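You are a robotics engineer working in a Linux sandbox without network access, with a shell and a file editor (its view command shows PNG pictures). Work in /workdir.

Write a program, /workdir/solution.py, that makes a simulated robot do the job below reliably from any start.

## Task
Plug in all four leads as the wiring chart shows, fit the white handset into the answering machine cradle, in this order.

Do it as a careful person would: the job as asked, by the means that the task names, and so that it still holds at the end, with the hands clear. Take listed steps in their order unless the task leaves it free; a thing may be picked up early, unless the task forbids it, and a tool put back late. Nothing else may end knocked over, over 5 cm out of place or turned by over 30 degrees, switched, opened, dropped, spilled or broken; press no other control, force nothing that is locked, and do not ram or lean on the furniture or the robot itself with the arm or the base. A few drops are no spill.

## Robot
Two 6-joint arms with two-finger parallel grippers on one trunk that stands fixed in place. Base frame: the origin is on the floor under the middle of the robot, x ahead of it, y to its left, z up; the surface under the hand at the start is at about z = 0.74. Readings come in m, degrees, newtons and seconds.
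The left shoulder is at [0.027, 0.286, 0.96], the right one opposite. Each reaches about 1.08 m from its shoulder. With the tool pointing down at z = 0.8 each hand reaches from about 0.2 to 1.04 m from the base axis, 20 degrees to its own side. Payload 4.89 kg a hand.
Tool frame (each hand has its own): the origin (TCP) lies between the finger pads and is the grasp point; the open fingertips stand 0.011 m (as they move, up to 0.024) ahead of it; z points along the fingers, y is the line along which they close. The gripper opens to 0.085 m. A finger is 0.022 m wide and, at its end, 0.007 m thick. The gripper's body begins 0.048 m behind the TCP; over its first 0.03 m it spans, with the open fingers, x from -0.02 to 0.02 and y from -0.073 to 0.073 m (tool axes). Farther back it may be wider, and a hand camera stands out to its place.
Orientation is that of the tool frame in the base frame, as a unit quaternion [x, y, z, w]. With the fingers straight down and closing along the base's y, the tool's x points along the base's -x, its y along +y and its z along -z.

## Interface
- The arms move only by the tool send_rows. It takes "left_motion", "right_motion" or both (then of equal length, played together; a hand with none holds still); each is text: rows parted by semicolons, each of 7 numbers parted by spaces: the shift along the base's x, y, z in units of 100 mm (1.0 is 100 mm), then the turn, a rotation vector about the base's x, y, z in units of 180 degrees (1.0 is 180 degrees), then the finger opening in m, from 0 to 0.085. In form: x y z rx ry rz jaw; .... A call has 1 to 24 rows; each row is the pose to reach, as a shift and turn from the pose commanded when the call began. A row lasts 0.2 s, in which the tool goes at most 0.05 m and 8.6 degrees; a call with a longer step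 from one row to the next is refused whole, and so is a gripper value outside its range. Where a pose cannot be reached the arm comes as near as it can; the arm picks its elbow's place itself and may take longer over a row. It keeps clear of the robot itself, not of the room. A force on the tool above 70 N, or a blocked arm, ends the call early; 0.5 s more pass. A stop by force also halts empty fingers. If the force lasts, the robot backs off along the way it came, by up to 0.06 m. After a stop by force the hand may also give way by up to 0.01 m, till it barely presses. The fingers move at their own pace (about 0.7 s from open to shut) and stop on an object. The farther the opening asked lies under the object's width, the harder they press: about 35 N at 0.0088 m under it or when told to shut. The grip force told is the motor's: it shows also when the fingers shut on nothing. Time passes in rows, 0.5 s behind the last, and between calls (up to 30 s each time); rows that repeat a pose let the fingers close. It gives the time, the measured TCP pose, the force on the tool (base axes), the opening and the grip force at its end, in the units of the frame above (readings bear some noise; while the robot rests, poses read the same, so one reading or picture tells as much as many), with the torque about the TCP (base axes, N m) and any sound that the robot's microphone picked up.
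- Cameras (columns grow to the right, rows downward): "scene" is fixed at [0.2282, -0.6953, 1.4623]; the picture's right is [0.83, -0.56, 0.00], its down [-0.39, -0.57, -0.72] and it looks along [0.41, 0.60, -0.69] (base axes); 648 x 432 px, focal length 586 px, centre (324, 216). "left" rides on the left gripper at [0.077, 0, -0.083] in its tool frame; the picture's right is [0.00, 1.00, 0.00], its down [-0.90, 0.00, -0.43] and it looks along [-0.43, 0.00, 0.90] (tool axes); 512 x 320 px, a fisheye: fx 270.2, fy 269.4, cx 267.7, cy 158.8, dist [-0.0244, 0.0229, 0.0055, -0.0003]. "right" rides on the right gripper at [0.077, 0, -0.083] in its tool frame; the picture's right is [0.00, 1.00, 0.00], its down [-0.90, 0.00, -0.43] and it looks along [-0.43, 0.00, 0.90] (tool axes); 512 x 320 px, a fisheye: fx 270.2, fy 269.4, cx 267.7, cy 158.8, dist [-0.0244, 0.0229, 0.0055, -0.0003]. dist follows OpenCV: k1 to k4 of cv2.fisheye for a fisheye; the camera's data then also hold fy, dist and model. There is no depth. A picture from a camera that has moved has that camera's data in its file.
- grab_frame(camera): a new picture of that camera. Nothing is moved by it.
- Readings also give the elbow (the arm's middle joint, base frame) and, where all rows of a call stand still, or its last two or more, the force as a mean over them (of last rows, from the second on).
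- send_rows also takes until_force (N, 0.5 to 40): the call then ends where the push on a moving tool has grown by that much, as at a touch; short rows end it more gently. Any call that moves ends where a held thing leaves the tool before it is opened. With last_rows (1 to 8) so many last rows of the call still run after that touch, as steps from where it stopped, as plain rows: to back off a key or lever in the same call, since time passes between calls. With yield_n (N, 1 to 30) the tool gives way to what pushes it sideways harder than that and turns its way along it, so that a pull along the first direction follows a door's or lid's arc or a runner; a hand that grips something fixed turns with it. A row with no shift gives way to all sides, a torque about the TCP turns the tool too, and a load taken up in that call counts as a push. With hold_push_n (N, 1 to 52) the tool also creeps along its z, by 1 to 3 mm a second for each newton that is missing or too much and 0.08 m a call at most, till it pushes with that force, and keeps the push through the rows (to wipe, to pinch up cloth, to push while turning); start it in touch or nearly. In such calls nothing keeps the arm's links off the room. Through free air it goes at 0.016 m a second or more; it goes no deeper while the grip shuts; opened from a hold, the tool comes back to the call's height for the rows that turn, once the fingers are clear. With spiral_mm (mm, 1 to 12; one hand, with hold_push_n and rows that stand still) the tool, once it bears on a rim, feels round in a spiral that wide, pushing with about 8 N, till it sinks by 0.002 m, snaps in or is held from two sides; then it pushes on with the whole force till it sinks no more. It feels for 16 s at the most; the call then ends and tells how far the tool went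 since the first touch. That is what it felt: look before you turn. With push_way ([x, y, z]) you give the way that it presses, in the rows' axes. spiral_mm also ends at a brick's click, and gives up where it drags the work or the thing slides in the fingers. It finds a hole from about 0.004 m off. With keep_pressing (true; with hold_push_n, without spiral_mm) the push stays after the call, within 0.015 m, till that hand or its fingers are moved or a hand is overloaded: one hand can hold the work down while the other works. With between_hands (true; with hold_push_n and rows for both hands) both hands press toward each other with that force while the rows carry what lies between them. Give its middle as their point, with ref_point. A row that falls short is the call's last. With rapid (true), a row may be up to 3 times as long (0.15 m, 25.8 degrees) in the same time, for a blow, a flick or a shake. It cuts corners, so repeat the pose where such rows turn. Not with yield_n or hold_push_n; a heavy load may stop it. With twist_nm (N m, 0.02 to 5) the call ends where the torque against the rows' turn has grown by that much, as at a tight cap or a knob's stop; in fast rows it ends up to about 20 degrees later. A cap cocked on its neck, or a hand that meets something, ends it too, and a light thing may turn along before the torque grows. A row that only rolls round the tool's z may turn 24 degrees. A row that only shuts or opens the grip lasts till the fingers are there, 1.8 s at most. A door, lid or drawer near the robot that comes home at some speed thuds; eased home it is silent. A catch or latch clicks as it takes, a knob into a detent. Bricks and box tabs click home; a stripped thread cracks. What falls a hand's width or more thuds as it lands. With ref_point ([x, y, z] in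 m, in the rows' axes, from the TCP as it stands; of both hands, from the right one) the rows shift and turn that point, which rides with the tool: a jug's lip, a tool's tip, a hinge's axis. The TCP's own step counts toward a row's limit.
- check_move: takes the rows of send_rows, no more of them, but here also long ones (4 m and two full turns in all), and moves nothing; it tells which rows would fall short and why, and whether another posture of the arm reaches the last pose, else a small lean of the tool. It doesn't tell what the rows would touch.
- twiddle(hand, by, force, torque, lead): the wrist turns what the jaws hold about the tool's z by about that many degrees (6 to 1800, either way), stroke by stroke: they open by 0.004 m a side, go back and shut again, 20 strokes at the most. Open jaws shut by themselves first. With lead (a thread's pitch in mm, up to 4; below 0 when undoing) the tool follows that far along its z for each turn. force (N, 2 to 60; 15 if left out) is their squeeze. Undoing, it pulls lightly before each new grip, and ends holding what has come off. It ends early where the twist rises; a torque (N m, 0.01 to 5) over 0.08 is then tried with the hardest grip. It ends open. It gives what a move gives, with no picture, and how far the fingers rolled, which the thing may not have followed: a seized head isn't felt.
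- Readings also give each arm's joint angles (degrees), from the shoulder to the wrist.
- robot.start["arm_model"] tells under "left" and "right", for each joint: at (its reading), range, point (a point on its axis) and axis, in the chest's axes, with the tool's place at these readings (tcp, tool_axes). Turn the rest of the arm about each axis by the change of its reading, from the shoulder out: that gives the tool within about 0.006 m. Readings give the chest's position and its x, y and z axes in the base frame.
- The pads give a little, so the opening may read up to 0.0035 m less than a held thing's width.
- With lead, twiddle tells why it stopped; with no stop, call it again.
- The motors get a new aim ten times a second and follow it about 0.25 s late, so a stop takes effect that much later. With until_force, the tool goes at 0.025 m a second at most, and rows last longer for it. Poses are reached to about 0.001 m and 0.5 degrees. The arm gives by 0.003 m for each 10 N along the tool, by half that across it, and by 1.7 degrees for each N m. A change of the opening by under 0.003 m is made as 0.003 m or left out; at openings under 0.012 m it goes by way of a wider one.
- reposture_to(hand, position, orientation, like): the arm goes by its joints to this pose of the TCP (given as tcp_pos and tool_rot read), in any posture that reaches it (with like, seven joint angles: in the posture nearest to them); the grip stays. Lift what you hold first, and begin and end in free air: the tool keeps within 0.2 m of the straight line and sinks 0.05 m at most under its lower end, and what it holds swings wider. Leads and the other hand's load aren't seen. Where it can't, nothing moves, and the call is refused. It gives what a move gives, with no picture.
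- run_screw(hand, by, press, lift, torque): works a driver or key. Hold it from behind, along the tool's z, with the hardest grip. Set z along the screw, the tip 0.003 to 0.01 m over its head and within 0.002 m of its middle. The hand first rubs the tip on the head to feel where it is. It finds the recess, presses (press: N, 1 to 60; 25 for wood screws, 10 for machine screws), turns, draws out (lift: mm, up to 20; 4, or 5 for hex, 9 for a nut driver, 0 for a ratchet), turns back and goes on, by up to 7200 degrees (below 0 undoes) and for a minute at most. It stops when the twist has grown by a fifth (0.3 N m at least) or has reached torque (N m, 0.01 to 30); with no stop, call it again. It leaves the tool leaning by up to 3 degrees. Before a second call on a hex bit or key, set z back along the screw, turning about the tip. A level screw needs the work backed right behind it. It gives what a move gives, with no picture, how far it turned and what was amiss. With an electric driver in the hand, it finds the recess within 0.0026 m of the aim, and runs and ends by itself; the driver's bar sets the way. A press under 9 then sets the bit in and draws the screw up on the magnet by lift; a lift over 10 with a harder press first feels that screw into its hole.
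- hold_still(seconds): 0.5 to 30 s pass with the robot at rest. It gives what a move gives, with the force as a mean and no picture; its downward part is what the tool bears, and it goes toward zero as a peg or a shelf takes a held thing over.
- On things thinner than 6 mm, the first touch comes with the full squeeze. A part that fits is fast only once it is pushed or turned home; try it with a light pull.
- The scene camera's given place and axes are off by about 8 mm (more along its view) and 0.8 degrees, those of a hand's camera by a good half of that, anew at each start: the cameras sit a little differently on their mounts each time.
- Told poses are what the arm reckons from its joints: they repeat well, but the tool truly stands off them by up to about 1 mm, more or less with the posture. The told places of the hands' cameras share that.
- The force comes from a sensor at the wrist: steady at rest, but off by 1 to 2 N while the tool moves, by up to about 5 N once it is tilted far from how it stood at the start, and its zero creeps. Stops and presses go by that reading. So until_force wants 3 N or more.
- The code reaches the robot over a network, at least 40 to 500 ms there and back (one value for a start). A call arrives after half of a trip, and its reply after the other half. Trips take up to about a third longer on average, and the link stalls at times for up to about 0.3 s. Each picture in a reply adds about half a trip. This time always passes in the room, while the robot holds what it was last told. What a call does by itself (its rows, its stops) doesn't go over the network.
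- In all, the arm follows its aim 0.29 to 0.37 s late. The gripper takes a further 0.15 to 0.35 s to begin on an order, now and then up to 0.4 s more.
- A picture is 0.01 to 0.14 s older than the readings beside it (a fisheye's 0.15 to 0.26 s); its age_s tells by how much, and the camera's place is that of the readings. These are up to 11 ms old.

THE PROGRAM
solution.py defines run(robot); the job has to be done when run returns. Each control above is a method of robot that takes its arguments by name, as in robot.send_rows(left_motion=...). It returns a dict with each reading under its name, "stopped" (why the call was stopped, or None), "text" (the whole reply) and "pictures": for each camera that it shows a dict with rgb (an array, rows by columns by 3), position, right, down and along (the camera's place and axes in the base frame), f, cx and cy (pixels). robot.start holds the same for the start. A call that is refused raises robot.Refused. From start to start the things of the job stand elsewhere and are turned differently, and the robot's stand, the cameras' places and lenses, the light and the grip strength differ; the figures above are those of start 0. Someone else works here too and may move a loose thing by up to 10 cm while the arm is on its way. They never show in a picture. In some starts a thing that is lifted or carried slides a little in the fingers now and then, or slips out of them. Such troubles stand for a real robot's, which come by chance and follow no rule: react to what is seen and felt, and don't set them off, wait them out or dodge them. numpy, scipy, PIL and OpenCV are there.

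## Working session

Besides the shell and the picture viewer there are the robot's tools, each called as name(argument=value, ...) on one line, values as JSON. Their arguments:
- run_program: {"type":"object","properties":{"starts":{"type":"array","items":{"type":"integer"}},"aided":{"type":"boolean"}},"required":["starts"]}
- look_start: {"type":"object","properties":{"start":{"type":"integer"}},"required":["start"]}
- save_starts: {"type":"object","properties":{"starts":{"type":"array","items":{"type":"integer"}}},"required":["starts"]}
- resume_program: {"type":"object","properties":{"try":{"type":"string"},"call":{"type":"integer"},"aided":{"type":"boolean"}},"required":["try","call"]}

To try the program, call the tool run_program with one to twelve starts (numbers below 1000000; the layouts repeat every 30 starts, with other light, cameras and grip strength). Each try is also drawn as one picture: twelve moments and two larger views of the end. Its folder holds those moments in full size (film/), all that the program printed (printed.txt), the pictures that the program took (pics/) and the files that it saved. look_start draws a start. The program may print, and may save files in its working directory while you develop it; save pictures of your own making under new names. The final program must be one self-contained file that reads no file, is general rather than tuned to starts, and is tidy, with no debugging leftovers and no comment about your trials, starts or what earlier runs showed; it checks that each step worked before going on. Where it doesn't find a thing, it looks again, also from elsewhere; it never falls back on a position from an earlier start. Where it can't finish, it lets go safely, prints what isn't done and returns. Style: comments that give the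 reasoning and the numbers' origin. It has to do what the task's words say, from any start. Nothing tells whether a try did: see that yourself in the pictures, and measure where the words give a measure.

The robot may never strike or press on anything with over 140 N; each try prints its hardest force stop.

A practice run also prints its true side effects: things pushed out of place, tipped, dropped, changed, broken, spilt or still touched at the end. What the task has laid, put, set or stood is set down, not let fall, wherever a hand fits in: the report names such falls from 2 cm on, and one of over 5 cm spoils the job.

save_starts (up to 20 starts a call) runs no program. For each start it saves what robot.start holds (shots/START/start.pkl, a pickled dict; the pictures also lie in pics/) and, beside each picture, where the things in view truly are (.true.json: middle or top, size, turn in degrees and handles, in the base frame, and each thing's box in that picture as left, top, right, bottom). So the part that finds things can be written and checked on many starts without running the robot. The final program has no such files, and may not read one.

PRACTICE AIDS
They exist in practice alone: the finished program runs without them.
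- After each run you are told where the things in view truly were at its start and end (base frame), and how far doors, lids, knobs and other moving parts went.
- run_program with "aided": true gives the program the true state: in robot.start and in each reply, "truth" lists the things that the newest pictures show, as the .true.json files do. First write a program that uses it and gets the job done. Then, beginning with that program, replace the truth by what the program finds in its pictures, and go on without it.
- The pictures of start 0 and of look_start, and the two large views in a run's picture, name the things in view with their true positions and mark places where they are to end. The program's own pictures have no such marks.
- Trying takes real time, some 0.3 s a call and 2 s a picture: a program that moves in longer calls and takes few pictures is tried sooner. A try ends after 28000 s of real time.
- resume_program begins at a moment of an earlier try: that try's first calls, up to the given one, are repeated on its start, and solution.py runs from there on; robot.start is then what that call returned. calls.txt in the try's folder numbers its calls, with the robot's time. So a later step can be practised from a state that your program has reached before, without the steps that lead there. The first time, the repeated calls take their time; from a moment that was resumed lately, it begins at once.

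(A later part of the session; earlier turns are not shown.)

run_program(starts=[120,122,124,125,127,130,132,135,137,140,143,146], aided=true)

```text
start 120: the program ran to its end; ended at 649 s after 342 calls; force stops 0; side effects: none; picture: runs/016_start120/film.png
truly, at the start (base frame, m): grey lead middle [0.512, 0.328, 0.742]; grey plug middle [0.616, 0.291, 0.746], turned -128.0 degrees; grey plug middle [0.571, 0.235, 0.746], turned -128.0 degrees; green lead middle [0.57, -0.11, 0.743]; green plug middle [0.644, -0.029, 0.746], turned -61.0 degrees; green plug middle [0.678, -0.092, 0.746], turned -61.0 degrees; black lead middle [0.582, 0.064, 0.743]; black plug middle [0.677, 0.118, 0.746], turned -79.0 degrees; black plug middle [0.69, 0.048, 0.746], turned -80.0 degrees; black lead middle [0.61, -0.194, 0.743]; black plug middle [0.706, -0.143, 0.746], turned -82.0 degrees; black plug middle [0.717, -0.214, 0.746], turned -82.0 degrees; white handset middle [0.589, -0.467, 0.814], turned -33.0 degrees; answering machine cradle top [0.836, -0.086, 0.824], turned -90.0 degrees
truly, at the end (base frame, m): grey lead middle [0.685, 0.242, 0.766]; grey plug middle [0.784, 0.304, 0.788], turned -90.0 degrees; grey plug middle [0.784, 0.179, 0.788], turned -90.0 degrees; green lead middle [0.693, 0.013, 0.763]; green plug middle [0.784, 0.109, 0.788], turned -90.0 degrees; green plug middle [0.784, -0.074, 0.788], turned -90.0 degrees; black lead middle [0.721, -0.105, 0.779]; black plug middle [0.782, 0.039, 0.788], turned -90.0 degrees; black plug middle [0.782, -0.251, 0.788], turned -91.0 degrees; black lead middle [0.692, -0.229, 0.765]; black plug middle [0.782, -0.138, 0.788], turned -90.0 degrees; black plug middle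 [0.782, -0.321, 0.788], turned -91.0 degrees; white handset middle [0.835, -0.086, 0.898], turned -90.0 degrees; answering machine cradle top [0.836, -0.086, 0.824], turned -90.0 degrees
All leads and the handset are in.
real 728 cpu 18 sim 648.8 pics 80 {'grasp_plug': 13, 'insert': 8, 'lay_plug': 5, 'park': 1, 'cradle': 1} []

start 122: the program ran to its end; ended at 1758 s after 858 calls; force stops 1, the hardest at 102 N; side effects: none; picture: runs/016_start122/film.png
truly, at the start (base frame, m): grey lead middle [0.352, 0.325, 0.743]; grey plug middle [0.456, 0.361, 0.746], turned -90.0 degrees; grey plug middle [0.456, 0.289, 0.746], turned -90.0 degrees; green lead middle [0.371, -0.055, 0.743]; green plug middle [0.469, 0.015, 0.746], turned -66.0 degrees; green plug middle [0.471, -0.066, 0.746], turned -69.0 degrees; black lead middle [0.43, 0.241, 0.743]; black plug middle [0.54, 0.226, 0.746], turned -122.0 degrees; black plug middle [0.503, 0.165, 0.746], turned -122.0 degrees; black lead middle [0.44, -0.139, 0.743]; black plug middle [0.544, -0.1, 0.746], turned -83.0 degrees; black plug middle [0.54, -0.171, 0.746], turned -90.0 degrees; white handset middle [0.525, -0.386, 0.814], turned 89.0 degrees; answering machine cradle top [0.659, -0.05, 0.824], turned -90.0 degrees
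truly, at the end (base frame, m): grey lead middle [0.5, 0.258, 0.754]; grey plug middle [0.538, 0.302, 0.752], turned -147.0 degrees; grey plug middle [0.606, 0.215, 0.788], turned -91.0 degrees; green lead middle [0.515, 0.053, 0.764]; green plug middle [0.607, 0.144, 0.788], turned -90.0 degrees; green plug middle [0.607, -0.038, 0.788], turned -90.0 degrees; black lead middle [0.545, -0.07, 0.782]; black plug middle [0.605, -0.215, 0.788], turned -91.0 degrees; black plug middle [0.605, 0.074, 0.788], turned -89.0 degrees; black lead middle [0.514, -0.194, 0.765]; black plug middle [0.605, -0.103, 0.788], turned -89.0 degrees; black plug middle [0.605, -0.285, 0.788], turned -91.0 degrees; white handset middle [0.659, -0.05, 0.898], turned -90.0 degrees; answering machine cradle top [0.659, -0.05, 0.824], turned -90.0 degrees
Not done: no plug is home in LINE
real 2050 cpu 57 sim 1758.1 pics 211 {'grasp_plug': 39, 'insert': 8, 'lay_plug': 31, 'park': 1, 'cradle': 1} ['191:grasp_plug:stopped in row 4 (left hand): the force on the tool passed its limit a']

start 124: the program ran to its end; ended at 691 s after 356 calls; force stops 0; side effects: none; picture: runs/016_start124/film.png
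truly, at the start (base frame, m): grey lead middle [0.513, 0.491, 0.743]; grey plug middle [0.618, 0.46, 0.746], turned -125.0 degrees; grey plug middle [0.577, 0.401, 0.746], turned -125.0 degrees; green lead middle [0.557, 0.072, 0.743]; green plug middle [0.667, 0.084, 0.746], turned -103.0 degrees; green plug middle [0.651, 0.014, 0.746], turned -103.0 degrees; black lead middle [0.535, 0.278, 0.743]; black plug middle [0.626, 0.337, 0.746], turned -77.0 degrees; black plug middle [0.643, 0.267, 0.746], turned -77.0 degrees; black lead middle [0.511, -0.103, 0.743]; black plug middle [0.603, -0.044, 0.746], turned -77.0 degrees; black plug middle [0.619, -0.114, 0.746], turned -77.0 degrees; white handset middle [0.511, -0.295, 0.814], turned -19.0 degrees; answering machine cradle top [0.765, 0.056, 0.824], turned -90.0 degrees
truly, at the end (base frame, m): grey lead middle [0.614, 0.384, 0.766]; grey plug middle [0.713, 0.446, 0.788], turned -90.0 degrees; grey plug middle [0.713, 0.321, 0.788], turned -90.0 degrees; green lead middle [0.621, 0.159, 0.765]; green plug middle [0.713, 0.25, 0.788], turned -90.0 degrees; green plug middle [0.713, 0.067, 0.788], turned -90.0 degrees; black lead middle [0.65, 0.036, 0.779]; black plug middle [0.711, 0.181, 0.788], turned -90.0 degrees; black plug middle [0.711, -0.109, 0.788], turned -91.0 degrees; black lead middle [0.621, -0.087, 0.764]; black plug middle [0.711, 0.004, 0.787], turned -90.0 degrees; black plug middle [0.711, -0.179, 0.788], turned -90.0 degrees; white handset middle [0.765, 0.056, 0.898], turned -90.0 degrees; answering machine cradle top [0.765, 0.056, 0.824], turned -90.0 degrees
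All leads and the handset are in.
real 762 cpu 20 sim 690.5 pics 87 {'grasp_plug': 13, 'insert': 8, 'lay_plug': 5, 'park': 1, 'cradle': 1} ['174:_drop_carry:heard: thud', '192:_drop_carry:heard: thud', '210:_drop_carry:heard: thud', '277:_drop_carry:heard: thud']

start 125: the program ran to its end; ended at 589 s after 324 calls; force stops 0; side effects: none; picture: runs/016_start125/film.png
truly, at the start (base frame, m): grey lead middle [0.437, 0.421, 0.743]; grey plug middle [0.543, 0.392, 0.746], turned -124.0 degrees; grey plug middle [0.503, 0.332, 0.746], turned -124.0 degrees; green lead middle [0.512, 0.064, 0.743]; green plug middle [0.621, 0.087, 0.746], turned -98.0 degrees; green plug middle [0.61, 0.016, 0.746], turned -98.0 degrees; black lead middle [0.481, 0.151, 0.743]; black plug middle [0.567, 0.216, 0.746], turned -70.0 degrees; black plug middle [0.591, 0.149, 0.746], turned -72.0 degrees; black lead middle [0.51, -0.102, 0.743]; black plug middle [0.616, -0.125, 0.746], turned -122.0 degrees; black plug middle [0.577, -0.186, 0.746], turned -122.0 degrees; white handset middle [0.485, -0.268, 0.814], turned -155.0 degrees; answering machine cradle top [0.73, 0.02, 0.824], turned -90.0 degrees
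truly, at the end (base frame, m): grey lead middle [0.579, 0.348, 0.766]; grey plug middle [0.678, 0.41, 0.788], turned -90.0 degrees; grey plug middle [0.678, 0.285, 0.788], turned -90.0 degrees; green lead middle [0.586, 0.123, 0.765]; green plug middle [0.678, 0.215, 0.788], turned -90.0 degrees; green plug middle [0.678, 0.032, 0.788], turned -90.0 degrees; black lead middle [0.615, 0.001, 0.78]; black plug middle [0.676, 0.145, 0.787], turned -91.0 degrees; black plug middle [0.676, -0.144, 0.788], turned -91.0 degrees; black lead middle [0.586, -0.123, 0.765]; black plug middle [0.676, -0.032, 0.788], turned -90.0 degrees; black plug middle [0.676, -0.215, 0.787], turned -90.0 degrees; white handset middle [0.729, 0.02, 0.898], turned -90.0 degrees; answering machine cradle top [0.73, 0.02, 0.824], turned -90.0 degrees
All leads and the handset are in.
real 680 cpu 18 sim 589.4 pics 77 {'grasp_plug': 12, 'insert': 8, 'lay_plug': 4, 'park': 1, 'cradle': 1} ['225:_drop_carry:heard: thud']

start 127: the program ran to its end; ended at 678 s after 328 calls; force stops 0; side effects: none; picture: runs/016_start127/film.png
truly, at the start (base frame, m): grey lead middle [0.587, 0.344, 0.743]; grey plug middle [0.697, 0.35, 0.746], turned -106.0 degrees; grey plug middle [0.678, 0.281, 0.746], turned -106.0 degrees; green lead middle [0.642, -0.023, 0.743]; green plug middle [0.731, 0.042, 0.746], turned -73.0 degrees; green plug middle [0.753, -0.027, 0.746], turned -73.0 degrees; black lead middle [0.601, 0.11, 0.743]; black plug middle [0.686, 0.177, 0.746], turned -71.0 degrees; black plug middle [0.709, 0.109, 0.746], turned -71.0 degrees; black lead middle [0.612, -0.25, 0.743]; black plug middle [0.678, -0.164, 0.746], turned -57.0 degrees; black plug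 middle [0.717, -0.224, 0.746], turned -57.0 degrees; white handset middle [0.771, -0.338, 0.814], turned -162.0 degrees; answering machine cradle top [0.871, -0.051, 0.824], turned -90.0 degrees
truly, at the end (base frame, m): grey lead middle [0.72, 0.277, 0.766]; grey plug middle [0.819, 0.34, 0.788], turned -90.0 degrees; grey plug middle [0.819, 0.214, 0.788], turned -90.0 degrees; green lead middle [0.727, 0.053, 0.765]; green plug middle [0.819, 0.144, 0.788], turned -90.0 degrees; green plug middle [0.819, -0.039, 0.788], turned -90.0 degrees; black lead middle [0.756, -0.07, 0.78]; black plug middle [0.817, 0.075, 0.788], turned -90.0 degrees; black plug middle [0.817, -0.215, 0.788], turned -91.0 degrees; black lead middle [0.727, -0.194, 0.765]; black plug middle [0.817, -0.102, 0.788], turned -90.0 degrees; black plug middle [0.817, -0.285, 0.788], turned -90.0 degrees; white handset middle [0.871, -0.05, 0.898], turned -90.0 degrees; answering machine cradle top [0.871, -0.051, 0.824], turned -90.0 degrees
All leads and the handset are in.
real 721 cpu 17 sim 678.0 pics 79 {'grasp_plug': 12, 'insert': 8, 'lay_plug': 4, 'park': 1, 'cradle': 1} ['209:_drop_carry:heard: thud']

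start 130: the program ran to its end; ended at 637 s after 332 calls; force stops 0; side effects: none; picture: runs/016_start130/film.png
truly, at the start (base frame, m): grey lead middle [0.525, 0.344, 0.743]; grey plug middle [0.625, 0.392, 0.746], turned -83.0 degrees; grey plug middle [0.633, 0.32, 0.746], turned -83.0 degrees; green lead middle [0.549, 0.024, 0.743]; green plug middle [0.653, 0.059, 0.746], turned -91.0 degrees; green plug middle [0.652, -0.013, 0.746], turned -91.0 degrees; black lead middle [0.595, 0.146, 0.743]; black plug middle [0.671, 0.224, 0.746], turned -64.0 degrees; black plug middle [0.703, 0.159, 0.746], turned -64.0 degrees; black lead middle [0.589, -0.078, 0.743]; black plug middle [0.698, -0.078, 0.746], turned -110.0 degrees; black plug middle [0.674, -0.146, 0.746], turned -110.0 degrees; white handset middle [0.676, -0.262, 0.814], turned 63.0 degrees; answering machine cradle top [0.8, 0.02, 0.824], turned -90.0 degrees
truly, at the end (base frame, m): grey lead middle [0.65, 0.348, 0.766]; grey plug middle [0.749, 0.41, 0.788], turned -90.0 degrees; grey plug middle [0.749, 0.285, 0.788], turned -90.0 degrees; green lead middle [0.656, 0.123, 0.765]; green plug middle [0.748, 0.215, 0.788], turned -90.0 degrees; green plug middle [0.748, 0.032, 0.788], turned -90.0 degrees; black lead middle [0.685, 0.001, 0.78]; black plug middle [0.747, 0.145, 0.788], turned -91.0 degrees; black plug middle [0.747, -0.144, 0.788], turned -91.0 degrees; black lead middle [0.656, -0.123, 0.765]; black plug middle [0.747, -0.032, 0.788], turned -90.0 degrees; black plug middle [0.747, -0.215, 0.788], turned -90.0 degrees; white handset middle [0.8, 0.02, 0.898], turned -89.0 degrees; answering machine cradle top [0.8, 0.02, 0.824], turned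 -90.0 degrees
All leads and the handset are in.
real 718 cpu 17 sim 636.7 pics 79 {'grasp_plug': 12, 'insert': 8, 'lay_plug': 4, 'park': 1, 'cradle': 1} ['230:_drop_carry:heard: thud']

start 132: the program ran to its end; ended at 652 s after 347 calls; force stops 0; side effects: none; picture: runs/016_start132/film.png
truly, at the start (base frame, m): grey lead middle [0.475, 0.332, 0.743]; grey plug middle [0.539, 0.422, 0.746], turned -54.0 degrees; grey plug middle [0.581, 0.363, 0.746], turned -54.0 degrees; green lead middle [0.445, 0.087, 0.743]; green plug middle [0.556, 0.078, 0.746], turned -113.0 degrees; green plug middle [0.525, 0.013, 0.746], turned -114.0 degrees; black lead middle [0.438, 0.188, 0.743]; black plug middle [0.532, 0.248, 0.746], turned -71.0 degrees; black plug middle [0.542, 0.177, 0.746], turned -76.0 degrees; black lead middle [0.358, -0.103, 0.741]; black plug middle [0.465, -0.084, 0.746], turned -100.0 degrees; black plug middle [0.454, -0.155, 0.746], turned -100.0 degrees; white handset middle [0.512, -0.355, 0.814], turned 71.0 degrees; answering machine cradle top [0.694, -0.015, 0.824], turned -90.0 degrees
truly, at the end (base frame, m): grey lead middle [0.544, 0.312, 0.765]; grey plug middle [0.642, 0.375, 0.787], turned -90.0 degrees; grey plug middle [0.642, 0.25, 0.788], turned -90.0 degrees; green lead middle [0.55, 0.088, 0.765]; green plug middle [0.642, 0.18, 0.788], turned -90.0 degrees; green plug middle [0.642, -0.003, 0.788], turned -90.0 degrees; black lead middle [0.579, -0.034, 0.779]; black plug middle [0.64, 0.11, 0.787], turned -90.0 degrees; black plug middle [0.64, -0.18, 0.788], turned -91.0 degrees; black lead middle [0.55, -0.158, 0.764]; black plug middle [0.64, -0.067, 0.787], turned -90.0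 degrees; black plug middle [0.64, -0.25, 0.788], turned -91.0 degrees; white handset middle [0.694, -0.015, 0.898], turned -90.0 degrees; answering machine cradle top [0.694, -0.015, 0.824], turned -90.0 degrees
All leads and the handset are in.
real 750 cpu 18 sim 652.1 pics 82 {'grasp_plug': 13, 'insert': 8, 'lay_plug': 5, 'park': 1, 'cradle': 1} []

start 135: the program ran to its end; ended at 682 s after 327 calls; force stops 0; side effects: none; picture: runs/016_start135/film.png
truly, at the start (base frame, m): grey lead middle [0.531, 0.521, 0.743]; grey plug middle [0.639, 0.502, 0.746], turned -119.0 degrees; grey plug middle [0.604, 0.439, 0.746], turned -119.0 degrees; green lead middle [0.533, 0.137, 0.743]; green plug middle [0.641, 0.157, 0.746], turned -98.0 degrees; green plug middle [0.631, 0.086, 0.746], turned -98.0 degrees; black lead middle [0.563, 0.222, 0.743]; black plug middle [0.652, 0.284, 0.746], turned -74.0 degrees; black plug middle [0.671, 0.215, 0.746], turned -74.0 degrees; black lead middle [0.536, -0.068, 0.743]; black plug middle [0.597, 0.022, 0.746], turned -54.0 degrees; black plug middle [0.64, -0.036, 0.746], turned -54.0 degrees; white handset middle [0.68, -0.318, 0.814], turned -84.0 degrees; answering machine cradle top [0.8, 0.091, 0.824], turned -90.0 degrees
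truly, at the end (base frame, m): grey lead middle [0.65, 0.418, 0.765]; grey plug middle [0.748, 0.481, 0.788], turned -90.0 degrees; grey plug middle [0.748, 0.356, 0.788], turned -90.0 degrees; green lead middle [0.656, 0.194, 0.765]; green plug middle [0.748, 0.286, 0.788], turned -90.0 degrees; green plug middle [0.748, 0.103, 0.788], turned -90.0 degrees; black lead middle [0.685, 0.072, 0.779]; black plug middle [0.747, 0.216, 0.788], turned -90.0 degrees; black plug middle [0.746, -0.074, 0.787], turned -91.0 degrees; black lead middle [0.656, -0.052, 0.764]; black plug middle [0.747, 0.039, 0.788], turned -90.0 degrees; black plug middle [0.747, -0.144, 0.788], turned -91.0 degrees; white handset middle [0.8, 0.092, 0.898], turned -90.0 degrees; answering machine cradle top [0.8, 0.091, 0.824], turned -90.0 degrees
All leads and the handset are in.
real 732 cpu 18 sim 682.3 pics 80 {'grasp_plug': 12, 'insert': 8, 'lay_plug': 4, 'park': 1, 'cradle': 1} ['188:_drop_carry:heard: thud']

start 137: the program ran to its end; ended at 619 s after 308 calls; force stops 0; side effects: none; picture: runs/016_start137/film.png
truly, at the start (base frame, m): grey lead middle [0.514, 0.269, 0.743]; grey plug middle [0.606, 0.33, 0.746], turned -76.0 degrees; grey plug middle [0.624, 0.26, 0.746], turned -76.0 degrees; green lead middle [0.549, -0.011, 0.743]; green plug middle [0.651, 0.029, 0.746], turned -88.0 degrees; green plug middle [0.654, -0.043, 0.746], turned -88.0 degrees; black lead middle [0.591, 0.136, 0.743]; black plug middle [0.69, 0.181, 0.746], turned -85.0 degrees; black plug middle [0.697, 0.109, 0.746], turned -85.0 degrees; black lead middle [0.537, -0.153, 0.743]; black plug middle [0.646, -0.158, 0.746], turned -112.0 degrees; black plug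 middle [0.619, -0.224, 0.746], turned -112.0 degrees; white handset middle [0.596, -0.379, 0.814], turned -33.0 degrees; answering machine cradle top [0.8, -0.05, 0.824], turned -90.0 degrees
truly, at the end (base frame, m): grey lead middle [0.65, 0.277, 0.766]; grey plug middle [0.749, 0.34, 0.788], turned -90.0 degrees; grey plug middle [0.748, 0.214, 0.788], turned -90.0 degrees; green lead middle [0.656, 0.053, 0.765]; green plug middle [0.748, 0.145, 0.788], turned -90.0 degrees; green plug middle [0.748, -0.039, 0.788], turned -90.0 degrees; black lead middle [0.685, -0.07, 0.78]; black plug middle [0.747, 0.075, 0.788], turned -90.0 degrees; black plug middle [0.747, -0.215, 0.788], turned -91.0 degrees; black lead middle [0.656, -0.194, 0.765]; black plug middle [0.747, -0.102, 0.788], turned -90.0 degrees; black plug middle [0.747, -0.285, 0.788], turned -90.0 degrees; white handset middle [0.801, -0.051, 0.898], turned -90.0 degrees; answering machine cradle top [0.8, -0.05, 0.824], turned -90.0 degrees
All leads and the handset are in.
real 700 cpu 17 sim 619.3 pics 74 {'grasp_plug': 11, 'insert': 8, 'lay_plug': 3, 'park': 1, 'cradle': 1} []

start 140: the program ran to its end; ended at 585 s after 272 calls; force stops 0; side effects: none; picture: runs/016_start140/film.png
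truly, at the start (base frame, m): grey lead middle [0.486, 0.274, 0.742]; grey plug middle [0.58, 0.339, 0.746], turned -67.0 degrees; grey plug middle [0.591, 0.271, 0.746], turned -73.0 degrees; green lead middle [0.545, 0.042, 0.743]; green plug middle [0.655, 0.036, 0.746], turned -112.0 degrees; green plug middle [0.628, -0.03, 0.746], turned -112.0 degrees; black lead middle [0.537, 0.16, 0.743]; black plug middle [0.646, 0.145, 0.746], turned -115.0 degrees; black plug middle [0.611, 0.083, 0.746], turned -117.0 degrees; black lead middle [0.528, -0.194, 0.743]; black plug middle [0.628, -0.152, 0.746], turned -87.0 degrees; black plug middle [0.632, -0.224, 0.746], turned -87.0 degrees; white handset middle [0.706, -0.401, 0.814], turned 70.0 degrees; answering machine cradle top [0.8, -0.05, 0.824], turned -90.0 degrees
truly, at the end (base frame, m): grey lead middle [0.65, 0.276, 0.766]; grey plug middle [0.749, 0.34, 0.788], turned -90.0 degrees; grey plug middle [0.748, 0.214, 0.788], turned -90.0 degrees; green lead middle [0.656, 0.053, 0.765]; green plug middle [0.748, 0.145, 0.788], turned -90.0 degrees; green plug middle [0.748, -0.039, 0.788], turned -90.0 degrees; black lead middle [0.685, -0.069, 0.779]; black plug middle [0.747, 0.075, 0.787], turned -90.0 degrees; black plug middle [0.746, -0.215, 0.787], turned -91.0 degrees; black lead middle [0.656, -0.194, 0.763]; black plug middle [0.746, -0.102, 0.787], turned -90.0 degrees; black plug middle [0.746, -0.285, 0.787], turned -90.0 degrees; white handset middle [0.801, -0.05, 0.898], turned -90.0 degrees; answering machine cradle top [0.8, -0.05, 0.824], turned -90.0 degrees
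All leads and the handset are in.
real 674 cpu 15 sim 584.9 pics 69 {'grasp_plug': 9, 'insert': 8, 'lay_plug': 1, 'park': 1, 'cradle': 1} []

start 143: the program ran to its end; ended at 710 s after 355 calls; force stops 0; side effects: none; picture: runs/016_start143/film.png
truly, at the start (base frame, m): grey lead middle [0.488, 0.417, 0.743]; grey plug middle [0.596, 0.393, 0.746], turned -121.0 degrees; grey plug middle [0.558, 0.331, 0.746], turned -121.0 degrees; green lead middle [0.523, 0.0, 0.743]; green plug middle [0.633, -0.014, 0.746], turned -116.0 degrees; green plug middle [0.601, -0.079, 0.746], turned -116.0 degrees; black lead middle [0.476, 0.133, 0.743]; black plug middle [0.569, 0.19, 0.746], turned -78.0 degrees; black plug middle [0.584, 0.12, 0.746], turned -78.0 degrees; black lead middle [0.484, -0.211, 0.743]; black plug middle [0.593, -0.201, 0.746], turned -104.0 degrees; black plug middle [0.575, -0.271, 0.746], turned -104.0 degrees; white handset middle [0.596, -0.409, 0.814], turned 129.0 degrees; answering machine cradle top [0.73, -0.05, 0.824], turned -90.0 degrees
truly, at the end (base frame, m): grey lead middle [0.579, 0.277, 0.766]; grey plug middle [0.678, 0.34, 0.788], turned -90.0 degrees; grey plug middle [0.678, 0.214, 0.788], turned -90.0 degrees; green lead middle [0.586, 0.052, 0.765]; green plug middle [0.678, 0.144, 0.788], turned -90.0 degrees; green plug middle [0.678, -0.039, 0.788], turned -90.0 degrees; black lead middle [0.614, -0.07, 0.78]; black plug middle [0.676, 0.075, 0.788], turned -90.0 degrees; black plug middle [0.676, -0.215, 0.787], turned -91.0 degrees; black lead middle [0.586, -0.194, 0.764]; black plug middle [0.676, -0.103, 0.788], turned -90.0 degrees; black plug middle [0.676, -0.285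, 0.787], turned -90.0 degrees; white handset middle [0.73, -0.05, 0.898], turned -90.0 degrees; answering machine cradle top [0.73, -0.05, 0.824], turned -90.0 degrees
All leads and the handset are in.
real 800 cpu 18 sim 710.1 pics 83 {'grasp_plug': 13, 'insert': 9, 'lay_plug': 5, 'park': 1, 'cradle': 1} []

start 146: the program ran to its end; ended at 584 s after 313 calls; force stops 0; side effects: none; picture: runs/016_start146/film.png
truly, at the start (base frame, m): grey lead middle [0.465, 0.336, 0.743]; grey plug middle [0.558, 0.396, 0.746], turned -76.0 degrees; grey plug middle [0.575, 0.326, 0.746], turned -76.0 degrees; green lead middle [0.536, -0.005, 0.743]; green plug middle [0.641, -0.037, 0.746], turned -126.0 degrees; green plug middle [0.599, -0.095, 0.746], turned -126.0 degrees; black lead middle [0.508, 0.237, 0.743]; black plug middle [0.616, 0.243, 0.746], turned -106.0 degrees; black plug middle [0.597, 0.174, 0.746], turned -106.0 degrees; black lead middle [0.514, -0.24, 0.743]; black plug middle [0.59, -0.163, 0.746], turned -64.0 degrees; black plug middle [0.621, -0.227, 0.746], turned -64.0 degrees; white handset middle [0.732, -0.413, 0.814], turned 60.0 degrees; answering machine cradle top [0.73, -0.05, 0.824], turned -90.0 degrees
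truly, at the end (base frame, m): grey lead middle [0.579, 0.277, 0.766]; grey plug middle [0.678, 0.34, 0.788], turned -90.0 degrees; grey plug middle [0.678, 0.214, 0.788], turned -90.0 degrees; green lead middle [0.586, 0.053, 0.765]; green plug middle [0.678, 0.144, 0.788], turned -90.0 degrees; green plug middle [0.678, -0.039, 0.788], turned -90.0 degrees; black lead middle [0.615, -0.07, 0.78]; black plug middle [0.676, 0.075, 0.787], turned -91.0 degrees; black plug middle [0.676, -0.215, 0.788], turned -91.0 degrees; black lead middle [0.586, -0.194, 0.765]; black plug middle [0.676, -0.103, 0.787], turned -90.0 degrees; black plug middle [0.676, -0.285, 0.788], turned -90.0 degrees; white handset middle [0.729, -0.05, 0.898], turned -90.0 degrees; answering machine cradle top [0.73, -0.05, 0.824], turned -90.0 degrees
All leads and the handset are in.
real 704 cpu 16 sim 583.6 pics 77 {'grasp_plug': 11, 'insert': 8, 'lay_plug': 3, 'park': 1, 'cradle': 1} []
```

```bash
cd /workdir && sed -n '/>> connect \[LINE/,/c200 /p' runs/016_start122/trace.txt | grep -E "DROP|  T |<< (grasp_plug|lay_plug|insert|free_spot|look_again|loose_plugs)|limit|c19[01] |c18[89] |lay_plug \[-.*FORCE" | cut -c1-150 | head -90
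```

```text
<< loose_plugs [grey(-0.1637,0.4100,1,s0.94),grey(-0.1629,0.3373,0,s0.93)]
<< look_again grey(-0.1631,0.3376,1,s0.90)
<< look_again grey(-0.1634,0.3376,0,s0.87)
<< grasp_plug Grip(tw0,h0.0244,False)
<< free_spot [-0.094,0.33,0]
    c67 t120.3 l lay_plug [-0.0932  0.3288  0.77  ] -0 15 F [0.3, -0.5, 0.3] gap 0.0147 ['stopped in row 9 (left hand): FORCE']
<< lay_plug True
      T gre(-0.160,0.413,0.746,17,90) gre(-0.087,0.330,0.747,6,88)
<< loose_plugs [grey(-0.1604,0.4113,18,s0.95),grey(-0.0874,0.3280,6,s0.94)]
<< look_again grey(-0.0870,0.3283,6,s0.92)
<< look_again grey(-0.0870,0.3284,6,s0.91)
<< grasp_plug Grip(tw0,h0.0214,True)
      T gre(-0.149,0.420,0.746,52,90) gre(-0.044,0.265,0.788,0,89)
<< insert True
      T gre(-0.145,0.419,0.746,62,90) gre(-0.013,0.265,0.788,0,89)
<< loose_plugs [grey(-0.1451,0.4156,62,s0.93)]
<< look_again grey(-0.1444,0.4176,-118,s0.91)
<< look_again grey(-0.1443,0.4188,62,s0.90)
<< grasp_plug Grip(tw0,h0.0210,True)
      T gre(-0.046,0.389,0.789,179,90) gre(-0.013,0.265,0.788,0,90)
<< insert False
<< free_spot [-0.06,0.382,0]
    c114 t215.1 l lay_plug [-0.0586  0.3812  0.767 ] 0 15 F [-0.2, -0.4, 0.9] gap 0.0147 ['stopped in row 12 (left hand): FORCE']
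<< lay_plug True
      T gre(-0.056,0.374,0.748,-169,99) gre(-0.013,0.265,0.788,-1,90)
<< loose_plugs [grey(-0.0548,0.3702,-161,s0.77)]
<< look_again grey(-0.0492,0.3715,6,s0.61)
<< look_again None
<< grasp_plug Grip(tw0,h0.0236,False)
<< free_spot [-0.078,0.328,0]
    c130 t249.4 l lay_plug [-0.077   0.3267  0.7695] 0 15 F [-0.4, -0.7, 2.9] gap 0.0152 ['stopped in row 9 (left hand): FORCE']
<< lay_plug True
      T gre(-0.075,0.328,0.748,-179,95)
<< loose_plugs [grey(-0.0704,0.3235,5,s0.89)]
<< look_again grey(-0.0691,0.3238,-5,s0.61)
<< look_again grey(-0.0737,0.3245,13,s0.62)
<< grasp_plug Grip(tw0,h0.0208,False)
<< free_spot [-0.088,0.362,0]
    c146 t283.5 l lay_plug [-0.087   0.361   0.7684] -0 15 F [0.3, 0.1, 1.6] gap 0.0152 ['stopped in row 9 (left hand): FORCE']
<< lay_plug True
      T gre(-0.086,0.356,0.747,-168,91) gre(-0.013,0.265,0.788,0,90)
<< loose_plugs [grey(-0.0795,0.3523,12,s0.88)]
<< look_again None
<< grasp_plug None
<< loose_plugs [grey(-0.0148,0.2612,-1,s0.69)]
<< look_again grey(-0.0031,0.2636,-0,s0.93)
<< look_again None
<< grasp_plug Grip(tw0,h0.0429,False)
<< free_spot [-0.06,0.312,0]
    c175 t334.5 l lay_plug [-0.0164  0.2636  0.789 ] -0 14 F [0.8, -0.2, 0.0] gap 0.0147 ['stopped in row 2 (left hand): FORCE']
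<< lay_plug True
      T gre(-0.086,0.355,0.747,-168,92) gre(-0.013,0.264,0.788,0,89)
    c188 pic53 loose_plugs
<< loose_plugs [grey(-0.0049,0.2367,-3,s0.75)]
    c189 t363.6 l grasp_plug [0.0252 0.2364 0.93  ] -0 10 F [-0.3, -0.3, 0.6] gap 0.0235 
    c190 pic54 look_again
<< look_again grey(-0.0048,0.2686,1,s0.92)
    c191 t365.6 l grasp_plug [-0.0161  0.2613  0.8515] -0 14 F [0.0, -0.4, 0.7] gap 0.0235 ['stopped in row 4 (left hand): the force on the tool passe
<< look_again None
<< grasp_plug Grip(tw0,h0.0547,False)
<< free_spot [-0.06,0.312,0]
    c198 t375.1 l lay_plug [-0.0208  0.2644  0.8006] -1 14 F [0.2, -1.7, 0.6] gap 0.0152 ['stopped in row 2 (left hand): FORCE']
<< loose_plugs [grey(-0.0139,0.2591,4,s0.70)]
<< look_again grey(-0.0034,0.2634,3,s0.90)
<< look_again None
<< grasp_plug Grip(tw0,h0.0401,False)
<< free_spot [-0.06,0.296,0]
    c494 t1010.5 l lay_plug [-0.0164  0.2637  0.7865] -0 14 F [-1.4, 0.0, 0.7] gap 0.0143 ['stopped in row 3 (left hand): FORCE']
<< lay_plug True
      T gre(-0.264,0.117,0.746,6,90) gre(-0.014,0.265,0.788,0,90)
<< loose_plugs [grey(-0.0132,0.2602,2,s0.70)]
<< look_again grey(-0.0042,0.2638,1,s0.91)
<< look_again None
<< grasp_plug Grip(tw0,h0.0399,False)
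<< free_spot [-0.06,0.296,0]
    c519 t1054.0 l lay_plug [-0.0169  0.2635  0.7862] 0 15 F [0.5, 0.1, 0.7] gap 0.0143 ['stopped in row 3 (left hand): FORCE']
<< lay_plug True
      T gre(-0.014,0.265,0.788,0,89)
<< loose_plugs [grey(-0.2578,0.1159,6,s0.72)]
<< look_again grey(-0.2637,0.1158,6,s0.81)
<< look_again grey(-0.2641,0.1159,6,s0.82)
<< grasp_plug Grip(tw0,h0.0243,False)
<< free_spot [-0.246,0.168,0]
    c537 t1092.9 l lay_plug [-0.245   0.1663  0.7723] -0 15 F [-1.1, 0.1, 0.7] gap 0.0147 ['stopped in row 9 (left hand): FORCE']
<< lay_plug True
      T gre(-0.240,0.167,0.746,-15,90) gre(-0.014,0.264,0.788,1,90)
<< loose_plugs [grey(-0.2361,0.1654,-15,s0.74)]
<< look_again grey(-0.2382,0.1656,-15,s0.70)
<< look_again grey(-0.2374,0.1654,169,s0.73)
<< grasp_plug Grip(tw0,h0.0241,False)
```

```bash
cd /workdir; ls; ls dev; wc -l dev/p1.py dev/p2.py; cat dev/build.sh
```

```text
__pycache__
dev
pics
runs
shots
solution.py
start0
view
ba0.py
base.py
build.sh
cal2.py
cal3.py
cam.py
chk.py
data.py
final.py
hook_a.py
hook_base.py
hook_drop.py
ins.py
kin.py
lg.py
lg2.py
mont.py
montage.py
mounts.pkl
p1.py
p1_v1.py
p2.py
p2_v1.py
proto.py
see.py
tail.py
tfp.py
ths.py
ths2.py
tplug.py
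truths.py
  421 dev/p1.py
  672 dev/p2.py
 1093 total
#!/bin/bash
cd /workdir
cat dev/p1.py dev/p2.py > dev/final.py
if [ "$1" = final ]; then cp dev/final.py solution.py; else cat dev/final.py dev/tail.py $1 > solution.py; fi
python -m py_compile solution.py && wc -l solution.py && awk 'length>100{print FILENAME": "FNR}' dev/final.py
```

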